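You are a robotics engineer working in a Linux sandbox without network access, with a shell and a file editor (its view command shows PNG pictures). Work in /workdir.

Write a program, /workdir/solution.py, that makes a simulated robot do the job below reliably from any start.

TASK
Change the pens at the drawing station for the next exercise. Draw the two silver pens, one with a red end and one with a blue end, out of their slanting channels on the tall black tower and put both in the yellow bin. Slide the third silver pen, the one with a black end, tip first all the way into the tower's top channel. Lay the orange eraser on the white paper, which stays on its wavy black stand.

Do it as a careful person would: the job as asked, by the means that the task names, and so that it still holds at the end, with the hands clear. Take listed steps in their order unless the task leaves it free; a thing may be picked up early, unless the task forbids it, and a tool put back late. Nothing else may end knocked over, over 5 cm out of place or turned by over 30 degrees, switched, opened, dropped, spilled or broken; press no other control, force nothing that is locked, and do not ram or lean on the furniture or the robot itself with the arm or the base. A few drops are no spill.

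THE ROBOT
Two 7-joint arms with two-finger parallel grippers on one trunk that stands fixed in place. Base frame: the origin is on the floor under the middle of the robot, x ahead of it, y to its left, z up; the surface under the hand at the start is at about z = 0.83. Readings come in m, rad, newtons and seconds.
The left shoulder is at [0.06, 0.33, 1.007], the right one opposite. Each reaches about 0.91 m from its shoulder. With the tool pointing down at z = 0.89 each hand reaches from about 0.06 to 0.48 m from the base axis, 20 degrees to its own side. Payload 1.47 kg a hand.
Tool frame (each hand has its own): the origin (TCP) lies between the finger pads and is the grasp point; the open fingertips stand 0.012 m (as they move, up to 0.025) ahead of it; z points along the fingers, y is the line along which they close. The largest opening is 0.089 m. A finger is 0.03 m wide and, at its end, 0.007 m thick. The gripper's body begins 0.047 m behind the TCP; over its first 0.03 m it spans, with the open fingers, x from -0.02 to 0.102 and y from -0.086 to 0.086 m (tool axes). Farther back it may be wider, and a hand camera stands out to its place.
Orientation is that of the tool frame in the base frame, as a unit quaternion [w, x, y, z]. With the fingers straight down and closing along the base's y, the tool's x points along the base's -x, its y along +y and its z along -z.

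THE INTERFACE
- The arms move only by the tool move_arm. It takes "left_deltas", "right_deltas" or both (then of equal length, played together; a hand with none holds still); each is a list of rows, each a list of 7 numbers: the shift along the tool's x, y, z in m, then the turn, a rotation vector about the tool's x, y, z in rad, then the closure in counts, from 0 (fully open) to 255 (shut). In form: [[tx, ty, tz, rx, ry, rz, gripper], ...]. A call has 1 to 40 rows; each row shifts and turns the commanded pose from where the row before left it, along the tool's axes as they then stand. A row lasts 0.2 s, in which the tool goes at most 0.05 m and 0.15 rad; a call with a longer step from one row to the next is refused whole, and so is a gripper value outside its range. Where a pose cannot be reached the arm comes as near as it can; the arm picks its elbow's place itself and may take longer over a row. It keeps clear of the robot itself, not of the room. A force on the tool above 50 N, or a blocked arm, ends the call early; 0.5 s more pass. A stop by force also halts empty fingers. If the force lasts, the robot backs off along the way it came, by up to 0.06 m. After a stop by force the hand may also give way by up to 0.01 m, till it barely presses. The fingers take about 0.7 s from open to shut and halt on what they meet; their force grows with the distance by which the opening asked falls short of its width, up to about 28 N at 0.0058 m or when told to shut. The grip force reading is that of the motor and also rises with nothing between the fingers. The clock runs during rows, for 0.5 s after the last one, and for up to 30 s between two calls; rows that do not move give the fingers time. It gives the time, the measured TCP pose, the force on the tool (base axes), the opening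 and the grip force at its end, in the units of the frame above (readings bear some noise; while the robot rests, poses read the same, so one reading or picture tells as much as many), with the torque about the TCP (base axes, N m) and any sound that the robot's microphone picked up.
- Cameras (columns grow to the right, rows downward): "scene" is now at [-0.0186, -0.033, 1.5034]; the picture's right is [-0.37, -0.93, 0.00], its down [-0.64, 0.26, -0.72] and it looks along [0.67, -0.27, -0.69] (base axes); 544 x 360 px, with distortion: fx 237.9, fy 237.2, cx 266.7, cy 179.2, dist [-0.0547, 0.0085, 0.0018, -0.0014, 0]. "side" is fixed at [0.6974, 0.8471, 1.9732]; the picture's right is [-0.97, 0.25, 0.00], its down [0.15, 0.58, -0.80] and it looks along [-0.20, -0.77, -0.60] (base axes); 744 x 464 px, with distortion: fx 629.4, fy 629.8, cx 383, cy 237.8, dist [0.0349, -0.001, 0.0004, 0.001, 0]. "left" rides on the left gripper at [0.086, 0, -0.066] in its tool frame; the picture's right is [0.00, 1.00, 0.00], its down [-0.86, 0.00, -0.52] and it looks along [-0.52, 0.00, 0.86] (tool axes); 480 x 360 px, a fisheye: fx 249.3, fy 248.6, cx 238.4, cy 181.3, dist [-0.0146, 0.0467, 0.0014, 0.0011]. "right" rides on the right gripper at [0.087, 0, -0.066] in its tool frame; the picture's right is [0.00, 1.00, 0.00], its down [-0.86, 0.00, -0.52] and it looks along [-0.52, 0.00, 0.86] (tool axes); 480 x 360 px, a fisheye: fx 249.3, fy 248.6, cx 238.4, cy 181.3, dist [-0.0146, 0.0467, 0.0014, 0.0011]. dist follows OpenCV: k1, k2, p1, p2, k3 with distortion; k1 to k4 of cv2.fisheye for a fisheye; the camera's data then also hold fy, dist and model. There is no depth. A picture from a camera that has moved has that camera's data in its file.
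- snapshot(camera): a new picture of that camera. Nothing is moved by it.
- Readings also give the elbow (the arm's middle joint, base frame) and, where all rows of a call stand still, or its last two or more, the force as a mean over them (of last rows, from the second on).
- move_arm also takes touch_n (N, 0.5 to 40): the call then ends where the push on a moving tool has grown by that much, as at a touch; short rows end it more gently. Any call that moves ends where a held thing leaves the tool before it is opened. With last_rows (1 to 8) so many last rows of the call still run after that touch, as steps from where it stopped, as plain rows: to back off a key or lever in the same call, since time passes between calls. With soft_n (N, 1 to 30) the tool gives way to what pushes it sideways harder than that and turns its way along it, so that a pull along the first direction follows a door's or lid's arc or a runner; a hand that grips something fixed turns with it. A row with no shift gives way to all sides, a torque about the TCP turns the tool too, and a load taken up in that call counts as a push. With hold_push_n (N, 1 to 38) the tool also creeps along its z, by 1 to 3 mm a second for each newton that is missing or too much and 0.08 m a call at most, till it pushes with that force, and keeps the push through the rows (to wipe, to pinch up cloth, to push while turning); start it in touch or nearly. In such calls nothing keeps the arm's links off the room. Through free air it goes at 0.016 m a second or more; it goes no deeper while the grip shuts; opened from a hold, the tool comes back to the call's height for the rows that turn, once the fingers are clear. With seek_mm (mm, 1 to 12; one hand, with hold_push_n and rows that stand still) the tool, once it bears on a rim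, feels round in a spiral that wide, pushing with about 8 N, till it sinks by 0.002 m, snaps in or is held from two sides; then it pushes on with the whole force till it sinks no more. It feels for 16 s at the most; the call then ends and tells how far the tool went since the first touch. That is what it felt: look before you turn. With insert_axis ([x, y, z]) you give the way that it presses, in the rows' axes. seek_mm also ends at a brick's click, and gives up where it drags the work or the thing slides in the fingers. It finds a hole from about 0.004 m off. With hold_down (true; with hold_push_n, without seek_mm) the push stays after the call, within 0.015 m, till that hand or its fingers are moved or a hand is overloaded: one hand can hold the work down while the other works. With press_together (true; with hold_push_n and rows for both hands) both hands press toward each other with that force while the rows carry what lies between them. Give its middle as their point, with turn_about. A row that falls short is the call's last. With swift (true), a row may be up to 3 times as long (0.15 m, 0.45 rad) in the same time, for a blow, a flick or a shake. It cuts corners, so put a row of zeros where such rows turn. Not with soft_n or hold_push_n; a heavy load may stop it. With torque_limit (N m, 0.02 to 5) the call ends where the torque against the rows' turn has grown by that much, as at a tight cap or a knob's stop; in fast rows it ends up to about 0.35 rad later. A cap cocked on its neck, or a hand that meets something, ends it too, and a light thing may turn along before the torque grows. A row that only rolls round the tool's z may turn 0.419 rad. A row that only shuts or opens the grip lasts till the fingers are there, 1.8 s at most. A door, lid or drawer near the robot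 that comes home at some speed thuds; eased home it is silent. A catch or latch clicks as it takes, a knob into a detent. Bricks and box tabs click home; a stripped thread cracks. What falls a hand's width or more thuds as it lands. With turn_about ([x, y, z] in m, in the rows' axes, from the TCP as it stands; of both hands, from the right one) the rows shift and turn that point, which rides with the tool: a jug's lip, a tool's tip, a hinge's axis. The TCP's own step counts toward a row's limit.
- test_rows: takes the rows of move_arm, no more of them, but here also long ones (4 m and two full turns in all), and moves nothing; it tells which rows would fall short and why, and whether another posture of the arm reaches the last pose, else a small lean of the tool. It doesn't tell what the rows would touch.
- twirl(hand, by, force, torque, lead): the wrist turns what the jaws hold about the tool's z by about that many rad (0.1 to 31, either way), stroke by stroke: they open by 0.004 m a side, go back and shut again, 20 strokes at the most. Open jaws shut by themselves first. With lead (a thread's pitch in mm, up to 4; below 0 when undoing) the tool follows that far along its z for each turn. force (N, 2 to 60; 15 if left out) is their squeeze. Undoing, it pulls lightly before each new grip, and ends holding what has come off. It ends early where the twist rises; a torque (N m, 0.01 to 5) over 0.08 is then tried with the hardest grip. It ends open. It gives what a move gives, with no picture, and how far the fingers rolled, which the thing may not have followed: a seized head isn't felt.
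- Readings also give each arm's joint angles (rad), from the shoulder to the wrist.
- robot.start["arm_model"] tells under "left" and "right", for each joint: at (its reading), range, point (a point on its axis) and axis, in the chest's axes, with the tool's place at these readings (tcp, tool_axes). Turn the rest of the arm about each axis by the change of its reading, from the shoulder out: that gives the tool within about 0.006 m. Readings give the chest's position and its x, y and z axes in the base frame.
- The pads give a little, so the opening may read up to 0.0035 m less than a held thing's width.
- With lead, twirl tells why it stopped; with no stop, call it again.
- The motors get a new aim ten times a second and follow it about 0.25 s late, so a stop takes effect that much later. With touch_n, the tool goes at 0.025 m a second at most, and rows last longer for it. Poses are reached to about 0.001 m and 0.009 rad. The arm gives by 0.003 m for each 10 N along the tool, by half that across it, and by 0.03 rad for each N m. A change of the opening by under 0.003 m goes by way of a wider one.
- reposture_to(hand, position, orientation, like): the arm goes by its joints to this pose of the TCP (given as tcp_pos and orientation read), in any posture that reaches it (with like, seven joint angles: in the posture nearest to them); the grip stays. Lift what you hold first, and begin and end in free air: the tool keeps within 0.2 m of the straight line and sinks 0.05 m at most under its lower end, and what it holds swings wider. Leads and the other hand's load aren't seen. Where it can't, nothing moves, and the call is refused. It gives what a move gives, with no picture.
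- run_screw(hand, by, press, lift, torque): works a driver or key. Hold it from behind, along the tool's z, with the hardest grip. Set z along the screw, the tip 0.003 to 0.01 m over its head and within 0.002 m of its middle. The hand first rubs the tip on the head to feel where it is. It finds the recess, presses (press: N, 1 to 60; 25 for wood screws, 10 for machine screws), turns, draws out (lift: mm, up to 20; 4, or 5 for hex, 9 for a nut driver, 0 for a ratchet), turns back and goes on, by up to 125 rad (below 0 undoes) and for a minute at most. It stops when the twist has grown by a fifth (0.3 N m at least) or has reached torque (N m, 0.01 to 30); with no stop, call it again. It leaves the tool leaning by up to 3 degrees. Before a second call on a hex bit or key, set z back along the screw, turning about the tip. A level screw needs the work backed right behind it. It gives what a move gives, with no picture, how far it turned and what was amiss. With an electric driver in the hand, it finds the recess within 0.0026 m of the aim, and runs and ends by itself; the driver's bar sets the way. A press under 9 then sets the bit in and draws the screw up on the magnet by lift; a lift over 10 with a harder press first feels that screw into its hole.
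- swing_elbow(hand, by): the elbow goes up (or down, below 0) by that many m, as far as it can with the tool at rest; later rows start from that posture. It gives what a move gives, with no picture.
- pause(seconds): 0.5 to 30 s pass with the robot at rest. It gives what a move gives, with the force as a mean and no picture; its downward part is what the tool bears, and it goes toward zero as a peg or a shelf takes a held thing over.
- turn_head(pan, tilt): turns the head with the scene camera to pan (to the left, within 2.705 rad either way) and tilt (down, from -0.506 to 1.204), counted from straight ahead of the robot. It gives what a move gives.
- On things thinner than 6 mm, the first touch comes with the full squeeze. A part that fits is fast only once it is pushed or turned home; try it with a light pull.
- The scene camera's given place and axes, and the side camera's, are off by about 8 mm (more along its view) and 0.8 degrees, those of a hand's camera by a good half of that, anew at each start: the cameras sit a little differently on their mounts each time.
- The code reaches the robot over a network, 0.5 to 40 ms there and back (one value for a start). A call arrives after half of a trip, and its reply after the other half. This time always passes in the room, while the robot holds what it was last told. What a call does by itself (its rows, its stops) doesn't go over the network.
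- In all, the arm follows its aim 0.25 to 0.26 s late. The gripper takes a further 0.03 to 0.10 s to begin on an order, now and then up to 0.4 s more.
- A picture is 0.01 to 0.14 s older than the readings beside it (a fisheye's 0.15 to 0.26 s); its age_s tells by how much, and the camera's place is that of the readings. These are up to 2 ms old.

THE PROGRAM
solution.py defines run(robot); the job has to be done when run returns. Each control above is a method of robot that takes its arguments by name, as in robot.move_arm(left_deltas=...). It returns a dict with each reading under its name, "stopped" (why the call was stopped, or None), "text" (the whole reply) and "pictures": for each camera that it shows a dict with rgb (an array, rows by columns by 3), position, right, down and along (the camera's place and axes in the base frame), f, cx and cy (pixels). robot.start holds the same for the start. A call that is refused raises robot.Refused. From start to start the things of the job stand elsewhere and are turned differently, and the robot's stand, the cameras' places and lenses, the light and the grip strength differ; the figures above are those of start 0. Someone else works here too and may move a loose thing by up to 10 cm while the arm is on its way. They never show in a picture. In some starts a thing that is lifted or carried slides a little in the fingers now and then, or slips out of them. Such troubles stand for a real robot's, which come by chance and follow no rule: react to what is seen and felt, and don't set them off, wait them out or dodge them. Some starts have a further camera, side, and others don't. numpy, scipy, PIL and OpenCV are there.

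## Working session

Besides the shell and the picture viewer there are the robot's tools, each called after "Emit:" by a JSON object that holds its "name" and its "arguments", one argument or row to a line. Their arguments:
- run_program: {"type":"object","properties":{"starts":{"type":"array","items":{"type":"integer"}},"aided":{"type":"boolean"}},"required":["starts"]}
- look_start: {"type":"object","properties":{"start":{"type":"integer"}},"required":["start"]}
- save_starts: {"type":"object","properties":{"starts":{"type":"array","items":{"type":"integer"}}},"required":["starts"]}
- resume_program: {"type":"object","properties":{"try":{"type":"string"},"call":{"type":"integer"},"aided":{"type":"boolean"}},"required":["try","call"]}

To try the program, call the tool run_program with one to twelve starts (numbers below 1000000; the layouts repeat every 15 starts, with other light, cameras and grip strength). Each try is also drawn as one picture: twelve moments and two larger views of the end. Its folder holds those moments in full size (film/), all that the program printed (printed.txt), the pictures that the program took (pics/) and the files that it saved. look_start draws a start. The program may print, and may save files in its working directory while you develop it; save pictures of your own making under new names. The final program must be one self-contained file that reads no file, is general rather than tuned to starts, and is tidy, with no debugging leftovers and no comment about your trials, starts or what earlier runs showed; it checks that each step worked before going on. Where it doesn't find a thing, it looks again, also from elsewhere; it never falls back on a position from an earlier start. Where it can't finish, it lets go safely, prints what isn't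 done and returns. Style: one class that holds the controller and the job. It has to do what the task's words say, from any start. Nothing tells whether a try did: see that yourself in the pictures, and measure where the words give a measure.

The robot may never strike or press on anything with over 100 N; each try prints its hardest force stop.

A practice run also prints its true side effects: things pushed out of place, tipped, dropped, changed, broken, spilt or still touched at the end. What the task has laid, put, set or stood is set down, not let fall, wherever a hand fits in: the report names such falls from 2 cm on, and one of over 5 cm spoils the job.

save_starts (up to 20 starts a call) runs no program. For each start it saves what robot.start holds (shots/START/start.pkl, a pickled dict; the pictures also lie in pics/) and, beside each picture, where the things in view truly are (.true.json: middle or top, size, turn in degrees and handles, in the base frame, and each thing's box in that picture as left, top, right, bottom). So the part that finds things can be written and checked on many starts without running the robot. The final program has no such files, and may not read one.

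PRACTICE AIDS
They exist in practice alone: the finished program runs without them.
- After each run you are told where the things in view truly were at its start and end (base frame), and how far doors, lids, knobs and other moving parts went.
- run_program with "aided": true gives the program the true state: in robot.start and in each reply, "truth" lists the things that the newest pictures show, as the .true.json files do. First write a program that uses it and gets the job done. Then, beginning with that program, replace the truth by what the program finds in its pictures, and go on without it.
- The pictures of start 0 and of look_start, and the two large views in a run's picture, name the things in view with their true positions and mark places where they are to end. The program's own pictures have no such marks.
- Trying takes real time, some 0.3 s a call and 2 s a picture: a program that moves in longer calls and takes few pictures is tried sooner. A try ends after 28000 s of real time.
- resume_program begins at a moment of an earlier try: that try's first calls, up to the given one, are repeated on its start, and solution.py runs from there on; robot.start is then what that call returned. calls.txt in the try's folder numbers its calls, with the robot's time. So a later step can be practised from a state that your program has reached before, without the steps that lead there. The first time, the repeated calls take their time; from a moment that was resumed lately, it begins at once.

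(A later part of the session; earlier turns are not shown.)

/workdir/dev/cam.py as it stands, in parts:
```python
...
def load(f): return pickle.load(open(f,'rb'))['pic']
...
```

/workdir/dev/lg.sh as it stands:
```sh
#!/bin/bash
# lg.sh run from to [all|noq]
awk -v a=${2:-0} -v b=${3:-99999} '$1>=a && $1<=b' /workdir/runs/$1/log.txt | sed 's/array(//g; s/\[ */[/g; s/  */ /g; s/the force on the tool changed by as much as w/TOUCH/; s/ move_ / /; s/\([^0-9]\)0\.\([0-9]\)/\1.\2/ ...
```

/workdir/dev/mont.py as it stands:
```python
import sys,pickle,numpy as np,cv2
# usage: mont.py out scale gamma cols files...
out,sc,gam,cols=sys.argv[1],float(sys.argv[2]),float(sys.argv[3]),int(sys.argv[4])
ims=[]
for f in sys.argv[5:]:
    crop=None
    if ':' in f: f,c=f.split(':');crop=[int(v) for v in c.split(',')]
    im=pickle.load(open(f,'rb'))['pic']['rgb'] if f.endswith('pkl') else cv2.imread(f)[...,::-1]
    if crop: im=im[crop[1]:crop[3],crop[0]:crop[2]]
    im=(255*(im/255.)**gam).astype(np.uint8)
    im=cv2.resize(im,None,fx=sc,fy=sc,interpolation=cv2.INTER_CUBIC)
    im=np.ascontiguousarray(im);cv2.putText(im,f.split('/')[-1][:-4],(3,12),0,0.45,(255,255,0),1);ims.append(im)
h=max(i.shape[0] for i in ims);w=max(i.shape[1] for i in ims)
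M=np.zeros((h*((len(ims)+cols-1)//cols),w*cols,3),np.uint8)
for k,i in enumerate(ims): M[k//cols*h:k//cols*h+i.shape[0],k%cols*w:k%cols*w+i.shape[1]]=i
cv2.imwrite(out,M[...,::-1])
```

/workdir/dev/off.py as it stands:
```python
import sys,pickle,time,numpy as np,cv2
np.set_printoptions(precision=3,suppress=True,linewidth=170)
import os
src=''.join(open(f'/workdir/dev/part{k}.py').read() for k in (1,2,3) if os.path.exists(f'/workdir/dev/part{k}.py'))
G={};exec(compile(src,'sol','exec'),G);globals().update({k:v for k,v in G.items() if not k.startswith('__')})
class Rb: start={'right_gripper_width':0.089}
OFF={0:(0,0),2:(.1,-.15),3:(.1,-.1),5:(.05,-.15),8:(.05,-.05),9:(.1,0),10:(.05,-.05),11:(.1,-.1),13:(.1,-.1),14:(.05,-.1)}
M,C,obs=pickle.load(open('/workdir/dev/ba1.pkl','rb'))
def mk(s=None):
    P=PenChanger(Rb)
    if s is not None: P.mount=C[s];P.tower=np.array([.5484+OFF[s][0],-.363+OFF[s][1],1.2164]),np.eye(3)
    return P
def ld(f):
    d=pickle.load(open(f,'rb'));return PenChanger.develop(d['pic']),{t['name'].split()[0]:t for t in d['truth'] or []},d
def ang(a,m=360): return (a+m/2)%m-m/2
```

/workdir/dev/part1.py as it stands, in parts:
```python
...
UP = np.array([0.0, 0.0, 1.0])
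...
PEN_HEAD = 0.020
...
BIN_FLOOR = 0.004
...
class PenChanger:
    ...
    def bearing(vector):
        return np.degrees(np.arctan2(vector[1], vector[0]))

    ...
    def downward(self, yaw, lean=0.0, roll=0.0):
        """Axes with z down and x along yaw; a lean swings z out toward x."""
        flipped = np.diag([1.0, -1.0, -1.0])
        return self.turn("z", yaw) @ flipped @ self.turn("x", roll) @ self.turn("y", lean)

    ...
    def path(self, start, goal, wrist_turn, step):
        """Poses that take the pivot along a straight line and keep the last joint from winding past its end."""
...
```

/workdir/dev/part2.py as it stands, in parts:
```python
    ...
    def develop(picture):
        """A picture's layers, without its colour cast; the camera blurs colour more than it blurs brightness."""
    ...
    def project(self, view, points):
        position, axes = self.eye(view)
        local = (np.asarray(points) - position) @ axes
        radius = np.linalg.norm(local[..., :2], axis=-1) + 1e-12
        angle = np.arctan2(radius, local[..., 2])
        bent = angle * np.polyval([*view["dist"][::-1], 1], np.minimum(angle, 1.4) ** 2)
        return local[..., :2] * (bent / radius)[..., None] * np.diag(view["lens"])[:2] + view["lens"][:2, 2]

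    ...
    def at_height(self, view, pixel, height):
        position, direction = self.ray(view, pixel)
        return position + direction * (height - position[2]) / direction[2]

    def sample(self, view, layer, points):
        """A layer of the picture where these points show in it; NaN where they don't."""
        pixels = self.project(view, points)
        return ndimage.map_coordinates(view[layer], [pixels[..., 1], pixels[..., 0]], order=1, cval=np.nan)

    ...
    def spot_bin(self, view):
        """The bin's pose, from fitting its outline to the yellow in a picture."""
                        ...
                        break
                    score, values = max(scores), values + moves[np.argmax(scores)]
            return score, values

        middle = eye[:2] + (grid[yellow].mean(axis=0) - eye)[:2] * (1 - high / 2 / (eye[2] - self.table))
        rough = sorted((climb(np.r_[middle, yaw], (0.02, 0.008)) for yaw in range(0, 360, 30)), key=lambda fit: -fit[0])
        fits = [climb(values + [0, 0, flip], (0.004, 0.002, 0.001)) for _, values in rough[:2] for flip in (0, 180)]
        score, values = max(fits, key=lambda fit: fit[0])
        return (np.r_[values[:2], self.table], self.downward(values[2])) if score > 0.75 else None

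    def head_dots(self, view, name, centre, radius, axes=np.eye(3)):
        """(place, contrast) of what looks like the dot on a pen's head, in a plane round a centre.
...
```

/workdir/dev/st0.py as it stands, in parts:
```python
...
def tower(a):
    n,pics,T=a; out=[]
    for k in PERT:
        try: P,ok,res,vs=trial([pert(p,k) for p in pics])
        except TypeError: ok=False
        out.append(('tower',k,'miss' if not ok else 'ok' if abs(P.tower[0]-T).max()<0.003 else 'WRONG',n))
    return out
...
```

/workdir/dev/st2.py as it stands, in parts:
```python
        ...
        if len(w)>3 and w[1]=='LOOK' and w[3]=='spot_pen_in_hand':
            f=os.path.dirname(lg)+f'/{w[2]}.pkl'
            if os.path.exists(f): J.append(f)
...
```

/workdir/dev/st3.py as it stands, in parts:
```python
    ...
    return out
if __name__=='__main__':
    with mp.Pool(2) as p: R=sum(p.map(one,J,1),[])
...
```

```bash
cd /workdir/dev; grep "draw_out>grip" ../runs/035_start157/log.txt | awk '{print $1,$NF}' | tr '\n' ' '; echo; ./lg.sh 035_start157 345 385 noq | cut -c1-170; cat > cr0.py <<'E'
from off import *
import glob,re
for lg in sorted(glob.glob('/workdir/runs/035*/log.txt')+glob.glob('/workdir/runs/028*/log.txt')):
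    L=open(lg).read().split('\n'); out=[]
    for i,l in enumerate(L):
        if ' PLAN ' in l and 'draw_out move_' in L[i-1]:
            j=i+1
            while 'LOOK' not in L[j] and 'FAIL' not in L[j]: j+=1
            n=sum('reach move_' in x for x in L[i:j])
            out.append(f"cost {l.split()[3]} yaw {l.split('yaw')[1].split()[0]} {float(L[j].split()[0])-float(l.split()[0]):.1f}s n{n}{' FAIL'*('FAIL' in L[j])}")
    print(lg[14:26],int(lg[23:26])%15,' | '.join(out))
E
python3 cr0.py; python3 mont.py /tmp/m.png 1.5 0.8 2 ../runs/035_start155/v055.pkl ../runs/035_start155/v011.pkl
```

```text
39.9 0.0336 50.8 0.02 67.3 0.0341 80.1 0.0197 104.5 0.0338 116.3 0.0274 137.8 0.0337 150.5 0.0279 171.8 0.0334 183.4 0.0276 205.1 0.0337 217.9 0.0271 239.1 0.0342 250.6 0.0278 272.1 0.034 286.3 0.0273 307.9 0.034 320.0 0.0269 341.3 0.0335 354.4 0.02 
345.2 travel>go_round>reach [.367 -.546 1.141] F [.2, .0, .7] w .0335 
348.1 travel>go_round>reach [.64 -.396 1.151] F [-.2, .5, -.1] w .0335 
348.9 go_round>reach>raise_elbow swing [.64 -.396 1.151] F [.7, .2, -.4] w .0335 
352.6 clear_pen>draw_out [.645 -.455 1.154] F [-.3, 1.1, .1] w .0335 
353.3 clear_pen>draw_out [.645 -.457 1.153] F [-.6, -.3, .6] w .0335 
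354.4 clear_pen>draw_out>grip [.645 -.456 1.153] F [-.7, -.3, .8] w .02 
355.5 clear_pen>draw_out [.63 -.457 1.157] F [.5, -.3, -.1] w .02 
358.4 clear_pen>draw_out [.466 -.455 1.205] F [-.3, .4, -.9] w .02 
358.4 PLAN 15 6.58 [.488 -.536 .862] z [-.042 .238 -.97 ] yaw -170 room .0039
360.0 travel>go_round>reach [.356 -.408 1.191] F [.5, -.2, -.9] w .02 
367.1 travel>go_round>reach [.52 -.399 1.173] F [.6, -.7, -.9] w .02 
368.8 travel>go_round>reach [.488 -.537 1.081] F [.1, -.3, .9] w .02 
369.8 LOOK v018 put_in_bin IN [91.2 -.7 9.8] tilt 88
369.8 SPOT bin ([.427, -.563, .83 ]), 10) ([.424, -.564, .892], 100.0, 0)
371.6 clear_pen>put_in_bin>set_down [.489 -.536 1.08 ] F [-1.0, .9, -1.1] w .02 
373.3 clear_pen>put_in_bin>set_down [.49 -.537 .97 ] F [-.3, -.2, -.3] w .02 
377.7 clear_pen>put_in_bin>set_down [.485 -.534 .875] F [.8, .0, -1.5] w .02 
379.4 clear_pen>put_in_bin>set_down [.486 -.535 .871] F [.5, .2, .9] w .02 stopped in row 6 (right hand): the force on t 
380.1 clear_pen>put_in_bin>set_down [.486 -.535 .875] F [-.7, .2, -1.4] w .02 
381.0 put_in_bin>set_down>grip [.487 -.534 .875] F [.7, -1.3, .5] w .0315 
382.3 clear_pen>put_in_bin>set_down [.488 -.536 .906] F [.1, .2, -.8] w .0315 
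384.3 clear_pen>put_in_bin>set_down [.487 -.535 1.078] F [.5, -.2, -.3] w .0315 
384.3 RET set_down True 
028_start105 0 cost 6.46 yaw 177 13.6s n2 | cost 11.49 yaw 177 11.7s n2
028_start111 6 cost 4.94 yaw -171 11.9s n3 | cost 6.17 yaw -172 11.3s n3
028_start116 11 cost 4.56 yaw 96 6.3s n1 | cost 4.5 yaw 96 7.0s n1
028_start117 12 cost 3.33 yaw -89 8.6s n2 | cost 3.34 yaw -90 6.2s n1
028_start118 13 cost 2.84 yaw 30 4.5s n1 | cost 2.87 yaw 29 3.9s n1
028_start119 14 cost 3.91 yaw -113 7.7s n1 | cost 3.95 yaw -114 6.9s n1
028_start120 0 cost 6.4 yaw 177 13.6s n2 | cost 11.64 yaw 176 11.5s n2
028_start121 1 cost 4.28 yaw -135 10.0s n2 | cost 4.35 yaw -136 9.9s n2
028_start122 2 cost 2.95 yaw 33 4.8s n1 | cost 2.98 yaw 32 4.2s n1
028_start123 3 cost 3.83 yaw 74 5.7s n1 | cost 3.97 yaw 74 5.0s n1
028_start124 4 cost 4.83 yaw -165 11.8s n3 | cost 4.91 yaw -166 11.1s n3
028_start125 5 cost 5.27 yaw 179 14.4s n3 | cost 7.2 yaw 178 13.7s n3
035_start149 14 cost 3.92 yaw -113 7.9s n1 | cost 3.94 yaw -113 7.0s n1
035_start150 0 cost 6.39 yaw 177 12.8s n2 | cost 10.14 yaw 176 12.0s n2
035_start151 1 cost 4.26 yaw -134 2.1s n1 FAIL | cost 4.36 yaw -137 10.0s n2
035_start152 2 cost 2.96 yaw 33 4.7s n1 | cost 2.97 yaw 32 4.1s n1
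035_start153 3 cost 3.81 yaw 74 5.7s n1 | cost 3.96 yaw 74 5.1s n1
035_start154 4 cost 4.84 yaw -166 12.1s n3 | cost 4.91 yaw -166 13.0s n3
035_start155 5 cost 5.47 yaw 179 14.6s n3 | cost 7.04 yaw 178 9.1s n2 FAIL
035_start156 6 cost 4.95 yaw -172 12.7s n3 | cost 6.34 yaw -172 13.0s n4
035_start157 7 cost 4.76 yaw -170 2.2s n1 FAIL | cost 6.58 yaw -170 11.4s n3
035_start158 8 cost 18.89 yaw 161 8.0s n1 | cost 16.55 yaw 160 8.8s n1
035_start159 9 cost 3.32 yaw -71 8.2s n2 | cost 3.32 yaw -72 6.0s n1
035_start160 10 cost 4.26 yaw 90 6.1s n1 | cost 4.21 yaw 90 5.5s n1
```

View /tmp/m.png

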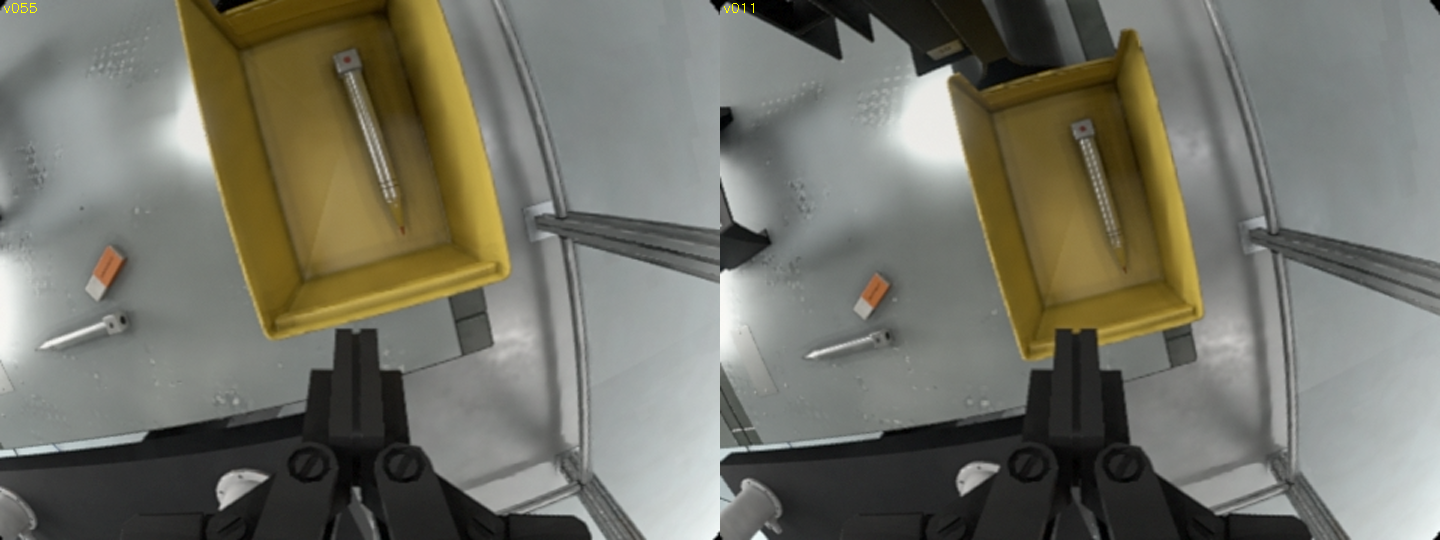

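```bash
cd /workdir/dev; cat drop.py; head -30 drops.py; python3 - <<'E'
from off import *
d=pickle.load(open('/workdir/runs/035_start155/v055.pkl','rb')); P=mk(); P.mount=d['mount'];P.tower=d['tower'];P.table=d['table']; v=P.develop(d['pic'])
for px in [(494/1.5,345/1.5),(410/1.5,372/1.5),(10/1.5,447/1.5),(200/1.5,422/1.5)]: print(P.at_height(v,px,0.83)-P.tower[0])
P.places=d['places'];c,a=P.places['bin']
for dot,con in P.head_dots(v,'blue pen',c+(BIN_FLOOR+PEN_HEAD)*UP,0.15): print((dot-c)@a,con,P.project(v,dot)*1.5,[P.sample(v,l,dot[None]).round(2) for l in('r','g','b','blue')])
E
```

```text
# ---- forced drops, practice only
class _Drop(_Dbg):
    rng = None; fate = None; drops = {}
    def command(self, control, **kw):
        if _Drop.rng is None: _Drop.rng = np.random.default_rng(int(abs(self.robot.start['pictures']['right']['rgb'].astype(int).sum())))
        st = [f.name for f in _tb.extract_stack()]
        rows = kw.get('right_deltas')
        if not self.cargo: self.fate = None
        elif rows and self.holds() and 'touch_n' not in kw and ('rise' in st or 'reach' in st or ('back_away' in st and 'pick_up' in st) or ('draw_out' in st and len(rows) > 5)):
            n = self.cargo['name']
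            if self.fate is None:
                self.fate = self.rng.uniform(0.02, 0.55) if self.drops.get(n, 0) < MAXDROP[n.split()[0]] and 'lay_aside' not in st else 99
                if 'draw_out' in st: self.fate += 0.08
            for i, r in enumerate(rows):
                self.fate -= np.linalg.norm(r[:3]) + 0.05 * np.linalg.norm(r[3:6])
                if self.fate < 0:
                    self.fate = 99; self.drops[n] = self.drops.get(n, 0) + 1
                    rows = rows[:i] + [list(q[:6]) + [150.] for q in rows[i:i + 3]]
                    super().command(control, right_deltas=rows); self.L('FAIL forced drop', n)
                    super().command('move_arm', right_deltas=[[0, 0, 0, 0, 0, 0, 255]])
                    self.state['stopped'] = 'the held thing left the tool'
                    return
        super().command(control, **kw)
MAXDROP = {'red': 1, 'blue': 1, 'black': 2, 'eraser': 2}
def run(robot):
    _Drop(robot).run()
import sys,re,glob,pickle,numpy as np
np.set_printoptions(precision=2,suppress=True)
for r in sys.argv[1:]:
  for d in sorted(glob.glob(f'/workdir/runs/{r}*')):
    L=open(d+'/log.txt').read().split('\n')
    tw=[np.array(l.split('[')[1].split(']')[0].split(),float)/1000 for l in L if ' TOWER ' in l][0];o=np.r_[tw[:2],0.83]
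    for i,l in enumerate(L):
        m=re.search(r'FAIL \w+ the (\w+)( pen)? (slipped|did not come)',l)
        if not m: continue
        k=m.group(1);j=i
        forced=False
        while j>0 and 'RET' not in L[j] and not (j<i and 'FAIL' in L[j] and 'forced' not in L[j] and L[j].split()[0]!=l.split()[0]) and i-j<14:
            if 'forced' in L[j]: forced=True;break
            j-=1
        if not forced: j=i
        while 'move_' not in L[j]: j-=1
        p=np.array(L[j].split('[')[1].split(']')[0].split(),float)
        land=None
        for x in L[i:]:
            m2=re.search(r'LOOK v(\d+)',x)
            if m2:
                T={t['name'].split()[0]:t for t in pickle.load(open(f'{d}/v{m2.group(1)}.pkl','rb'))['truth'] or []}
                if k in T: land=np.array(T[k]['centre'])-o,T[k].get('tilt'),m2.group(1);break
                if float(x.split()[0])>float(l.split()[0])+60: break
        print(d[-7:],l.split()[0],k,'forced' if forced else 'REAL',L[j].split()[1][-22:],p-o,'->',land)
[-0.335 -0.185 -0.387]
[-0.335 -0.097 -0.387]
[-0.331  0.528 -0.387]
[-0.335  0.139 -0.387]
[ 0.096  0.061 -0.024] 0.33000317 [383.129  13.03 ] [array([14.36], dtype=float32), array([7.41], dtype=float32), array([0.], dtype=float32), array([-0.18], dtype=float32)]
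```

```bash
cd /workdir/dev; grep -n FAIL ../runs/035_start158/log.txt; ./lg.sh 035_start158 85 200 noq | cut -c1-170 | head -70; ./lg.sh 035_start152 200 260 | tail -22
```

```text
109:158.3 FAIL clear_pen the pen does not go down into the bin
86.2 travel>go_round>reach [.371 -.409 1.142] F [.4, .0, 1.1] w .0318 
87.2 go_round>reach>raise_elbow swing [.371 -.409 1.142] F [-.3, -.8, .8] w .0318 
88.2 LOOK v009 find 
88.2 SPOT bin ([.43 , -.412, .83 ]), -19) ([.432, -.412, .892], 72.0, 0)
88.2 SPOT red pen ([.414, -.43 , .839]), 160) ([.414, -.428, .843], 70.0, 89)
88.2 RET is_seen_in_bin True 
88.2 RET clear_pen None 
90.1 travel>go_round>reach [.371 -.405 1.14 ] F [-.1, .7, .6] w .0318 
90.9 go_round>reach>raise_elbow swing [.371 -.405 1.14 ] F [.1, .3, .3] w .0318 
91.9 LOOK v010 find 
91.9 SPOT bin ([.431, -.413, .83 ]), -19) ([.432, -.412, .892], 72.0, 0)
94.1 clear_pen>draw_out>grip [.371 -.405 1.14 ] F [-.2, .1, -.3] w .0333 
97.6 travel>go_round>reach [.369 -.404 1.139] F [.7, .4, .3] w .0333 
99.3 travel>go_round>reach [.59 -.348 1.154] F [.2, 1.4, 1.3] w .0333 
100.3 go_round>reach>raise_elbow swing [.59 -.348 1.153] F [-1.0, .3, .2] w .0333 
103.2 clear_pen>draw_out [.593 -.409 1.153] F [-.1, .8, .2] w .0333 
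103.9 clear_pen>draw_out [.597 -.408 1.153] F [.0, .1, -.1] w .0333 
105.0 clear_pen>draw_out>grip [.597 -.406 1.153] F [-.1, -.5, .4] w .0201 
106.2 clear_pen>draw_out [.582 -.408 1.157] F [.5, -.1, 1.2] w .0201 
109.1 clear_pen>draw_out [.419 -.407 1.202] F [-.9, -.2, -.7] w .0198 
109.1 PLAN 15 16.55 [.5 -.423 .863] z [.209 .182 -.961] yaw 160 room .0051
115.4 travel>go_round>reach [.501 -.425 1.083] F [-.1, -.5, -.9] w .0198 
116.9 go_round>reach>raise_elbow swing [.501 -.425 1.082] F [.9, .6, -.7] w .0198 
117.9 LOOK v011 put_in_bin IN [84.5 -.4 6.5] tilt 81
117.9 SPOT bin ([.45 , -.419, .83 ]), -19) ([.432, -.412, .892], 72.0, 0)
124.5 travel>go_round>reach [.389 -.412 1.14 ] F [-.1, .4, -1.3] w .0198 
125.3 go_round>reach>raise_elbow swing [.389 -.412 1.14 ] F [-.8, -.2, -.2] w .0198 
126.3 LOOK v012 find IN [84. .6 5.9] tilt 108
126.3 SPOT bin ([.404, -.403, .83 ]), 161) ([.432, -.412, .892], 72.0, 0)
126.3 PLAN 15 2.17 [.332 -.395 .861] z [-.078 -.229 -.97 ] yaw -19 room .0039
129.0 travel>go_round>reach [.332 -.395 1.079] F [.7, -.6, -.6] w .0198 
130.0 LOOK v013 put_in_bin IN [83.9 .4 6.6] tilt 89
130.0 SPOT bin ([.429, -.413, .83 ]), -20) ([.432, -.412, .892], 72.0, 0)
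132.6 travel>go_round>reach [.369 -.404 1.139] F [-.7, -.7, -1.1] w .0198 
133.3 go_round>reach>raise_elbow swing [.369 -.404 1.139] F [-.1, .4, -.6] w .0198 
134.3 LOOK v014 find IN [84.1 .3 6.3] tilt 108
134.3 SPOT bin ([.429, -.412, .83 ]), -19) ([.432, -.412, .892], 72.0, 0)
134.3 PLAN 15 16.5 [.498 -.422 .863] z [.209 .182 -.961] yaw 160 room .0051
140.8 travel>go_round>reach [.498 -.423 1.08 ] F [.4, .2, -1.0] w .0198 
141.8 LOOK v015 put_in_bin IN [84.3 .4 6.3] tilt 81
141.8 SPOT bin ([.447, -.418, .83 ]), -19) ([.432, -.412, .892], 72.0, 0)
148.4 travel>go_round>reach [.385 -.412 1.14 ] F [.6, .0, -.4] w .0198 
149.2 go_round>reach>raise_elbow swing [.385 -.412 1.14 ] F [.6, -.1, -.5] w .0198 
150.2 LOOK v016 find IN [83.8 .6 6.7] tilt 108
150.2 SPOT bin ([.404, -.403, .83 ]), 161) ([.432, -.412, .892], 72.0, 0)
150.2 PLAN 15 2.17 [.332 -.395 .861] z [-.078 -.229 -.97 ] yaw -19 room .0039
152.8 travel>go_round>reach [.332 -.395 1.081] F [.1, -.2, -1.1] w .0198 
153.8 LOOK v017 put_in_bin IN [84.1 -.3 6.6] tilt 89
153.8 SPOT bin ([.429, -.413, .83 ]), -20) ([.432, -.412, .892], 72.0, 0)
156.5 travel>go_round>reach [.371 -.406 1.138] F [.2, -.4, -.7] w .0198 
157.3 go_round>reach>raise_elbow swing [.371 -.406 1.138] F [.6, .8, .3] w .0198 
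158.3 LOOK v018 find IN [84.2 .2 6.5] tilt 108
158.3 SPOT bin ([.427, -.411, .83 ]), -19) ([.432, -.412, .892], 72.0, 0)
158.3 FAIL clear_pen the pen does not go down into the bin
158.3 PLAN 71 5.99 [.457 -.248 .854] z [0. 0. -1.] yaw 90 room .0012
163.9 travel>go_round>reach [.455 -.246 1.081] F [.7, .0, -.4] w .0198 
164.6 let_go>lay_aside>set_down [.458 -.248 1.079] F [1.3, .6, -.6] w .0198 
166.3 let_go>lay_aside>set_down [.458 -.249 .965] F [.3, .1, -.7] w .0198 
170.8 let_go>lay_aside>set_down [.459 -.248 .865] F [-.3, .0, -.6] w .0198 
174.1 let_go>lay_aside>set_down [.456 -.247 .855] F [.1, .0, .4] w .0198 stopped in row 14 (right hand): the force on 
174.8 let_go>lay_aside>set_down [.456 -.246 .859] F [-.1, -.3, -1.5] w .0198 
175.7 lay_aside>set_down>grip [.456 -.246 .859] F [.3, -.1, -.4] w .0314 
177.0 let_go>lay_aside>set_down [.456 -.247 .886] F [.3, .1, -.6] w .0314 
179.1 let_go>lay_aside>set_down [.457 -.247 1.079] F [.1, .6, .0] w .0314 
179.1 RET set_down True 
179.1 RET lay_aside None 
182.7 travel>go_round>reach [.366 -.406 1.141] F [-.2, -.2, .1] w .0314 
183.4 go_round>reach>raise_elbow swing [.367 -.406 1.141] F [.1, -.2, .7] w .0314 
184.4 LOOK v019 find 
184.4 SPOT bin ([.43 , -.413, .83 ]), -19) ([.432, -.412, .892], 72.0, 0)
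207.7 RET is_seen_on_paper False 
207.7 PLAN 10 1.25 [.686 -.174 .994] z [.168 .042 -.985] yaw 14 room .0746
210.9 LOOK v022 find 
210.9 SPOT eraser ([.473, -.183, .836]), 180) ([.464, -.184, .841], 180.0, 90)
213.2 LOOK v023 confirm 
213.2 SPOT eraser ([.473, -.183, .836]), 180) ([.464, -.184, .841], 180.0, 90)
215.6 LOOK v024 confirm 
215.6 SPOT eraser ([.473, -.183, .836]), 180) ([.464, -.184, .841], 180.0, 90)
215.6 SPOT3 eraser ([.473, -.183, .836]), 180, 0) ([.464, -.184, .841], 180.0, 90)
215.6 PLAN 88 .11 [.469 -.183 .858] z [.174 0. -.985] yaw 0 room .0103
221.1 LOOK v025 line_up 
221.1 SPOT red pen False ([.493, -.458, .843], -60.0, 89)
221.1 SPOT blue pen False ([.515, -.495, .843], -58.0, 89)
221.1 SPOT eraser ([.471, -.183, .836]), 180) ([.464, -.184, .841], 180.0, 90)
221.1 PLAN 90 .11 [.467 -.183 .858] z [.174 0. -.985] yaw 0 room .0103
231.6 PLAN 21 .83 [.683 -.176 .996] z [.125 .121 -.985] yaw 44 room .0706
245.4 lay_eraser>set_down [.683 -.177 .997] F [-.1, .2, .2] w .0117 stopped in row 15 (right hand): the force on 
249.7 RET set_down True 
253.1 LOOK v026 find 
253.1 SPOT paper ([.719, -.165, .97 ]), 5) ([.712, -.16, .969], None, None)
253.1 RET is_seen_on_paper True 
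253.1 RET lay_eraser None 
```

```bash
cd /workdir/dev; R=../runs/035_start158; python3 mont.py /tmp/m.png 1 0.8 3 $R/v008.pkl $R/v011.pkl $R/v012.pkl $R/v013.pkl $R/v014.pkl $R/v016.pkl; grep "SPOT bin" $R/log.txt | head -5; cat > bn0.py <<'E'
from off import *
import glob
for lg in sorted(glob.glob('/workdir/runs/02[5-8]*/log.txt')+glob.glob('/workdir/runs/03[15]*/log.txt')):
    L=open(lg).read().split('\n'); out=[]
    for l in L:
        w=l.split()
        if len(w)>2 and w[1]=='LOOK': f=w[2]; who=w[3]; held='IN' in w
        if len(w)>2 and w[1:3]==['SPOT','bin'] and held:
            if w[3]=='False': out.append(f'{f} {who[:3]} X'); continue
            import re
            n=[float(x) for x in re.findall(r'-?\d+\.?\d*',l.split('SPOT bin')[1])]
            if len(n)<8: continue
            out.append(f"{f} {who[:3]} {1000*np.hypot(n[0]-n[4],n[1]-n[5]):.0f}mm {ang(n[3]-n[7]+90):.0f}d")
    print(lg[14:26],' | '.join(out))
E
python3 bn0.py
```

```text
35.5 SPOT bin (array([ 0.43 , -0.413,  0.83 ]), -19) ([0.432, -0.412, 0.892], 72.0, 0)
39.0 SPOT bin (array([ 0.431, -0.413,  0.83 ]), -19) ([0.432, -0.412, 0.892], 72.0, 0)
64.1 SPOT bin (array([ 0.434, -0.413,  0.83 ]), -19) ([0.432, -0.412, 0.892], 72.0, 0)
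88.2 SPOT bin (array([ 0.43 , -0.412,  0.83 ]), -19) ([0.432, -0.412, 0.892], 72.0, 0)
91.9 SPOT bin (array([ 0.431, -0.413,  0.83 ]), -19) ([0.432, -0.412, 0.892], 72.0, 0)
025_start29/ v022 put 1mm 1d | v023 put 2mm 0d | v024 put 20mm -180d
025_start30/ v015 put 1mm 0d | v026 put 2mm -1d
025_start31/ v022 put 1mm 0d
025_start32/ v008 put 4mm 0d
025_start33/ v008 put 4mm 0d
025_start34/ v018 put 2mm 0d
027_start104 v008 put 2mm -1d | v011 put 3mm 1d
027_start105 
027_start106 v008 put 3mm -2d | v011 put 10mm 0d
027_start107 v008 put 3mm -1d | v011 put 3mm 1d
027_start108 v008 put 5mm 0d | v011 put 12mm 0d
027_start109 v008 put 2mm -1d | v011 put 3mm 0d
027_start110 v008 put 3mm -1d | v011 put 3mm 1d
027_start111 v008 put 1mm -1d | v011 put 2mm 1d
027_start112 v008 put 1mm 0d | v011 put 3mm 0d
027_start113 v008 put 3mm -2d | v011 put 3mm 0d
027_start114 v008 put 4mm -1d | v011 put 3mm 0d
027_start115 v008 put 1mm -1d | v011 put 1mm 1d
028_start105 v011 put 3mm -1d | v012 put 3mm 0d | v015 put 6mm 0d
028_start111 v008 put 1mm 0d | v011 put 3mm 1d
028_start116 v008 put 3mm 0d | v011 put 2mm 0d
028_start117 v008 put 1mm -1d | v011 put 3mm 1d
028_start118 v008 put 3mm 0d | v011 put 2mm 0d
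028_start119 v008 put 1mm -2d | v011 put 1mm 1d
028_start120 v008 put 2mm -1d | v009 put 2mm -1d | v012 put 3mm -1d
028_start121 v008 put 2mm -1d | v011 put 1mm 1d
028_start122 v008 put 0mm -1d | v011 put 2mm 0d
028_start123 v009 put 5mm 0d | v012 put 3mm 1d
028_start124 v008 put 1mm -1d | v011 put 3mm 1d
028_start125 v008 put 9mm -1d | v011 put 5mm 0d
031_start141 v008 put 1mm 0d | v011 put 5mm 3d
031_start143 v008 put 1mm -2d | v011 put 8mm -1d
031_start147 v008 put 4mm -1d | v011 put 2mm 1d
035_start149 v014 put 6mm -1d | v017 put 3mm 0d
035_start150 v008 put 3mm -1d | v011 put 2mm 0d
035_start151 v018 put 2mm 0d
035_start152 v008 put 4mm -1d | v011 put 3mm 1d
035_start153 v008 put 3mm -1d | v011 put 2mm 0d
035_start154 v008 put 3mm 0d | v011 put 3mm 0d
035_start155 v008 put 6mm -1d
035_start156 v008 put 3mm 0d | v011 put 4mm 0d
035_start157 v018 put 3mm 0d
035_start158 v008 put 2mm -1d | v011 put 19mm -1d | v012 fin 29mm 179d | v013 put 3mm -2d | v014 fin 3mm -1d | v015 put 16mm -1d | v016 fin 29mm 179d | v017 put 3mm -2d | v018 fin 5mm -1d | v027 put 4mm 0d
035_start159 v008 put 4mm -1d | v011 put 2mm 0d
035_start160 v008 put 0mm 0d | v011 put 2mm 1d
```

View /tmp/m.png

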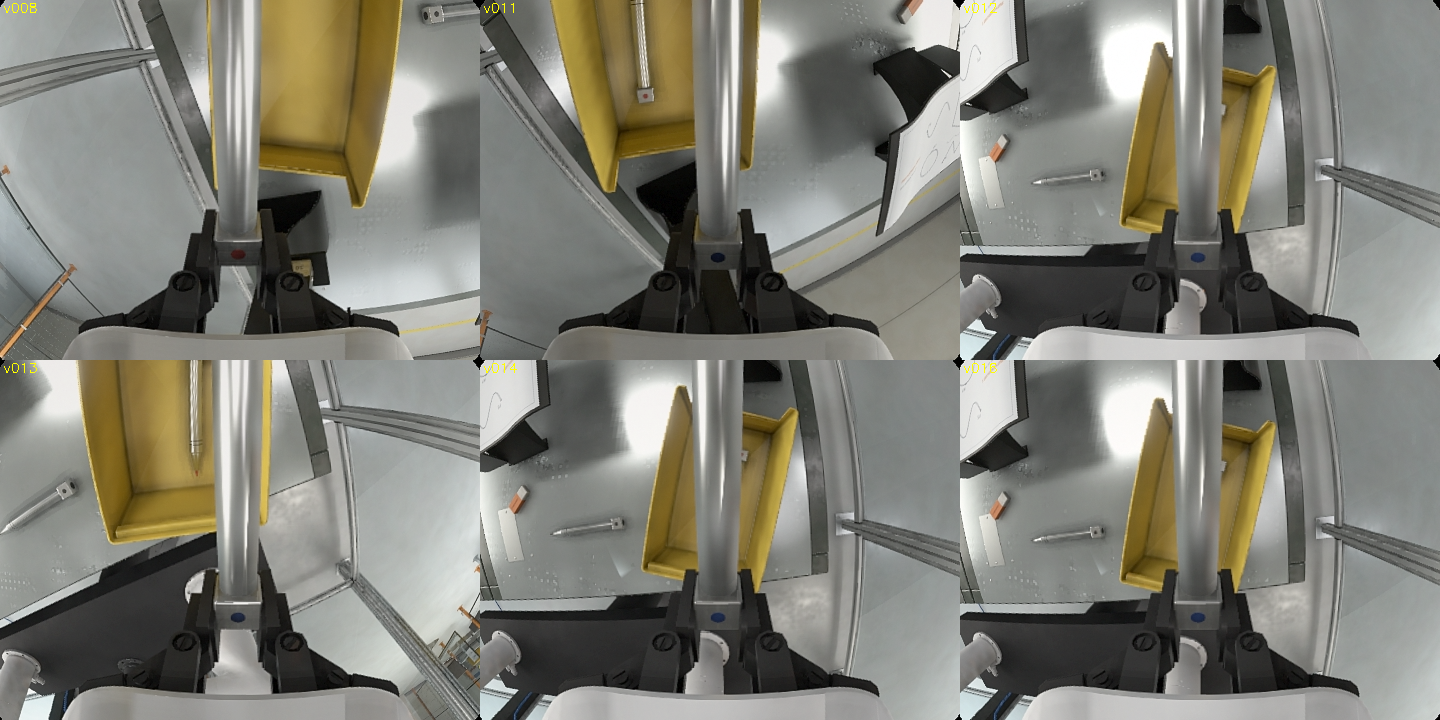

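```bash
cd /workdir/dev; cat > bn1.py <<'E'
import off
from off import *
import glob,re,multiprocessing as mp
s=off.src.replace('        return (np.r_[values[:2], self.table], self.downward(values[2])) if score > 0.75','        self.ag,self.sc,self.climb=agreement,score,climb\n        return (np.r_[values[:2], self.table], self.downward(values[2])) if score > 0.75')
H={};exec(s,H)
def one(f):
    d=pickle.load(open(f,'rb')); P=H['PenChanger'](Rb); P.mount=d['mount'];P.tower=d['tower'];P.table=d['table'];P.cargo=d['cargo'];P.places=d['places']
    t=[x for x in d['truth'] if x['name'].startswith('parts')]
    if not t or 'bin' not in P.places: return
    t=t[0]; r=P.spot_bin(P.develop(d['pic']))
    if not hasattr(P,'ag'): return
    c,a=P.places['bin']; pr=np.r_[c[:2],P.bearing(a[:,0])]
    e=np.linalg.norm(c[:2]-t['centre'][:2]); eb=np.linalg.norm(r[0][:2]-t['centre'][:2]) if r else -1
    sh=[P.sc-P.ag(pr+np.r_[k*a[:2,j],0]) for j in (0,1) for k in (0.02,-0.02)]
    return f[14:],round(e*1000),round(eb*1000),round(P.sc,3),round(P.sc-P.ag(pr),3),np.round(sh,3)
J=[]
for lg in sorted(glob.glob('/workdir/runs/02[5-8]*/log.txt')+glob.glob('/workdir/runs/03[15]*/log.txt')):
    for l in open(lg):
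        w=l.split()
        if len(w)>3 and w[1]=='LOOK' and 'IN' in w and w[3] in('put_in_bin','find'): J.append(os.path.dirname(lg)+f'/{w[2]}.pkl')
if __name__=='__main__':
    with mp.Pool(2) as p: R=[r for r in p.map(one,J) if r]
    for r in sorted(R,key=lambda r:-r[4])[:14]+[r for r in R if '158' in r[0]]: print(*r)
    print(np.percentile([r[4] for r in R],[5,50,75,90]),np.percentile([r[5] for r in R],[0,5,50],axis=0))
E
python3 bn1.py
```

```text
035_start158/v012.pkl 19 29 0.903 0.073 [ 0.226 -0.048  0.61   0.687]
035_start158/v016.pkl 16 30 0.901 0.052 [ 0.209 -0.047  0.597  0.665]
035_start159/v008.pkl 2 4 0.971 0.049 [0.069 0.171 0.528 0.272]
027_start109/v011.pkl 4 2 0.969 0.043 [0.051 0.146 0.227 0.497]
035_start150/v008.pkl 1 3 0.978 0.039 [0.095 0.156 0.556 0.276]
035_start158/v013.pkl 29 3 0.961 0.037 [0.078 0.119 0.29  0.436]
031_start143/v011.pkl 0 8 0.907 0.035 [0.021 0.157 0.209 0.482]
028_start119/v008.pkl 3 1 0.978 0.033 [0.076 0.15  0.525 0.269]
028_start125/v008.pkl 0 9 0.981 0.033 [0.011 0.151 0.543 0.32 ]
035_start158/v017.pkl 30 3 0.96 0.031 [0.081 0.111 0.287 0.406]
027_start106/v008.pkl 1 3 0.974 0.03 [0.12  0.146 0.416 0.213]
028_start119/v011.pkl 3 1 0.984 0.029 [0.067 0.127 0.297 0.456]
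035_start152/v008.pkl 1 4 0.972 0.028 [0.069 0.131 0.499 0.269]
035_start156/v008.pkl 1 3 0.982 0.028 [0.074 0.133 0.494 0.264]
035_start158/v008.pkl 1 2 0.976 0.01 [0.069 0.113 0.395 0.268]
035_start158/v011.pkl 1 19 0.892 -0.011 [0.005 0.116 0.27  0.537]
035_start158/v012.pkl 19 29 0.903 0.073 [ 0.226 -0.048  0.61   0.687]
035_start158/v013.pkl 29 3 0.961 0.037 [0.078 0.119 0.29  0.436]
035_start158/v014.pkl 3 3 0.953 0.018 [0.11  0.165 0.602 0.629]
035_start158/v015.pkl 3 16 0.889 0.004 [0.003 0.123 0.278 0.547]
035_start158/v016.pkl 16 30 0.901 0.052 [ 0.209 -0.047  0.597  0.665]
035_start158/v017.pkl 30 3 0.96 0.031 [0.081 0.111 0.287 0.406]
035_start158/v018.pkl 3 5 0.939 -0.001 [0.088 0.144 0.575 0.618]
035_start158/v027.pkl 2 4 0.998 0.008 [0.096 0.103 0.247 0.426]
[-0.     0.017  0.023  0.031] [[-0.004 -0.048  0.194  0.169]
 [ 0.012  0.096  0.22   0.208]
 [ 0.062  0.123  0.391  0.391]]
```

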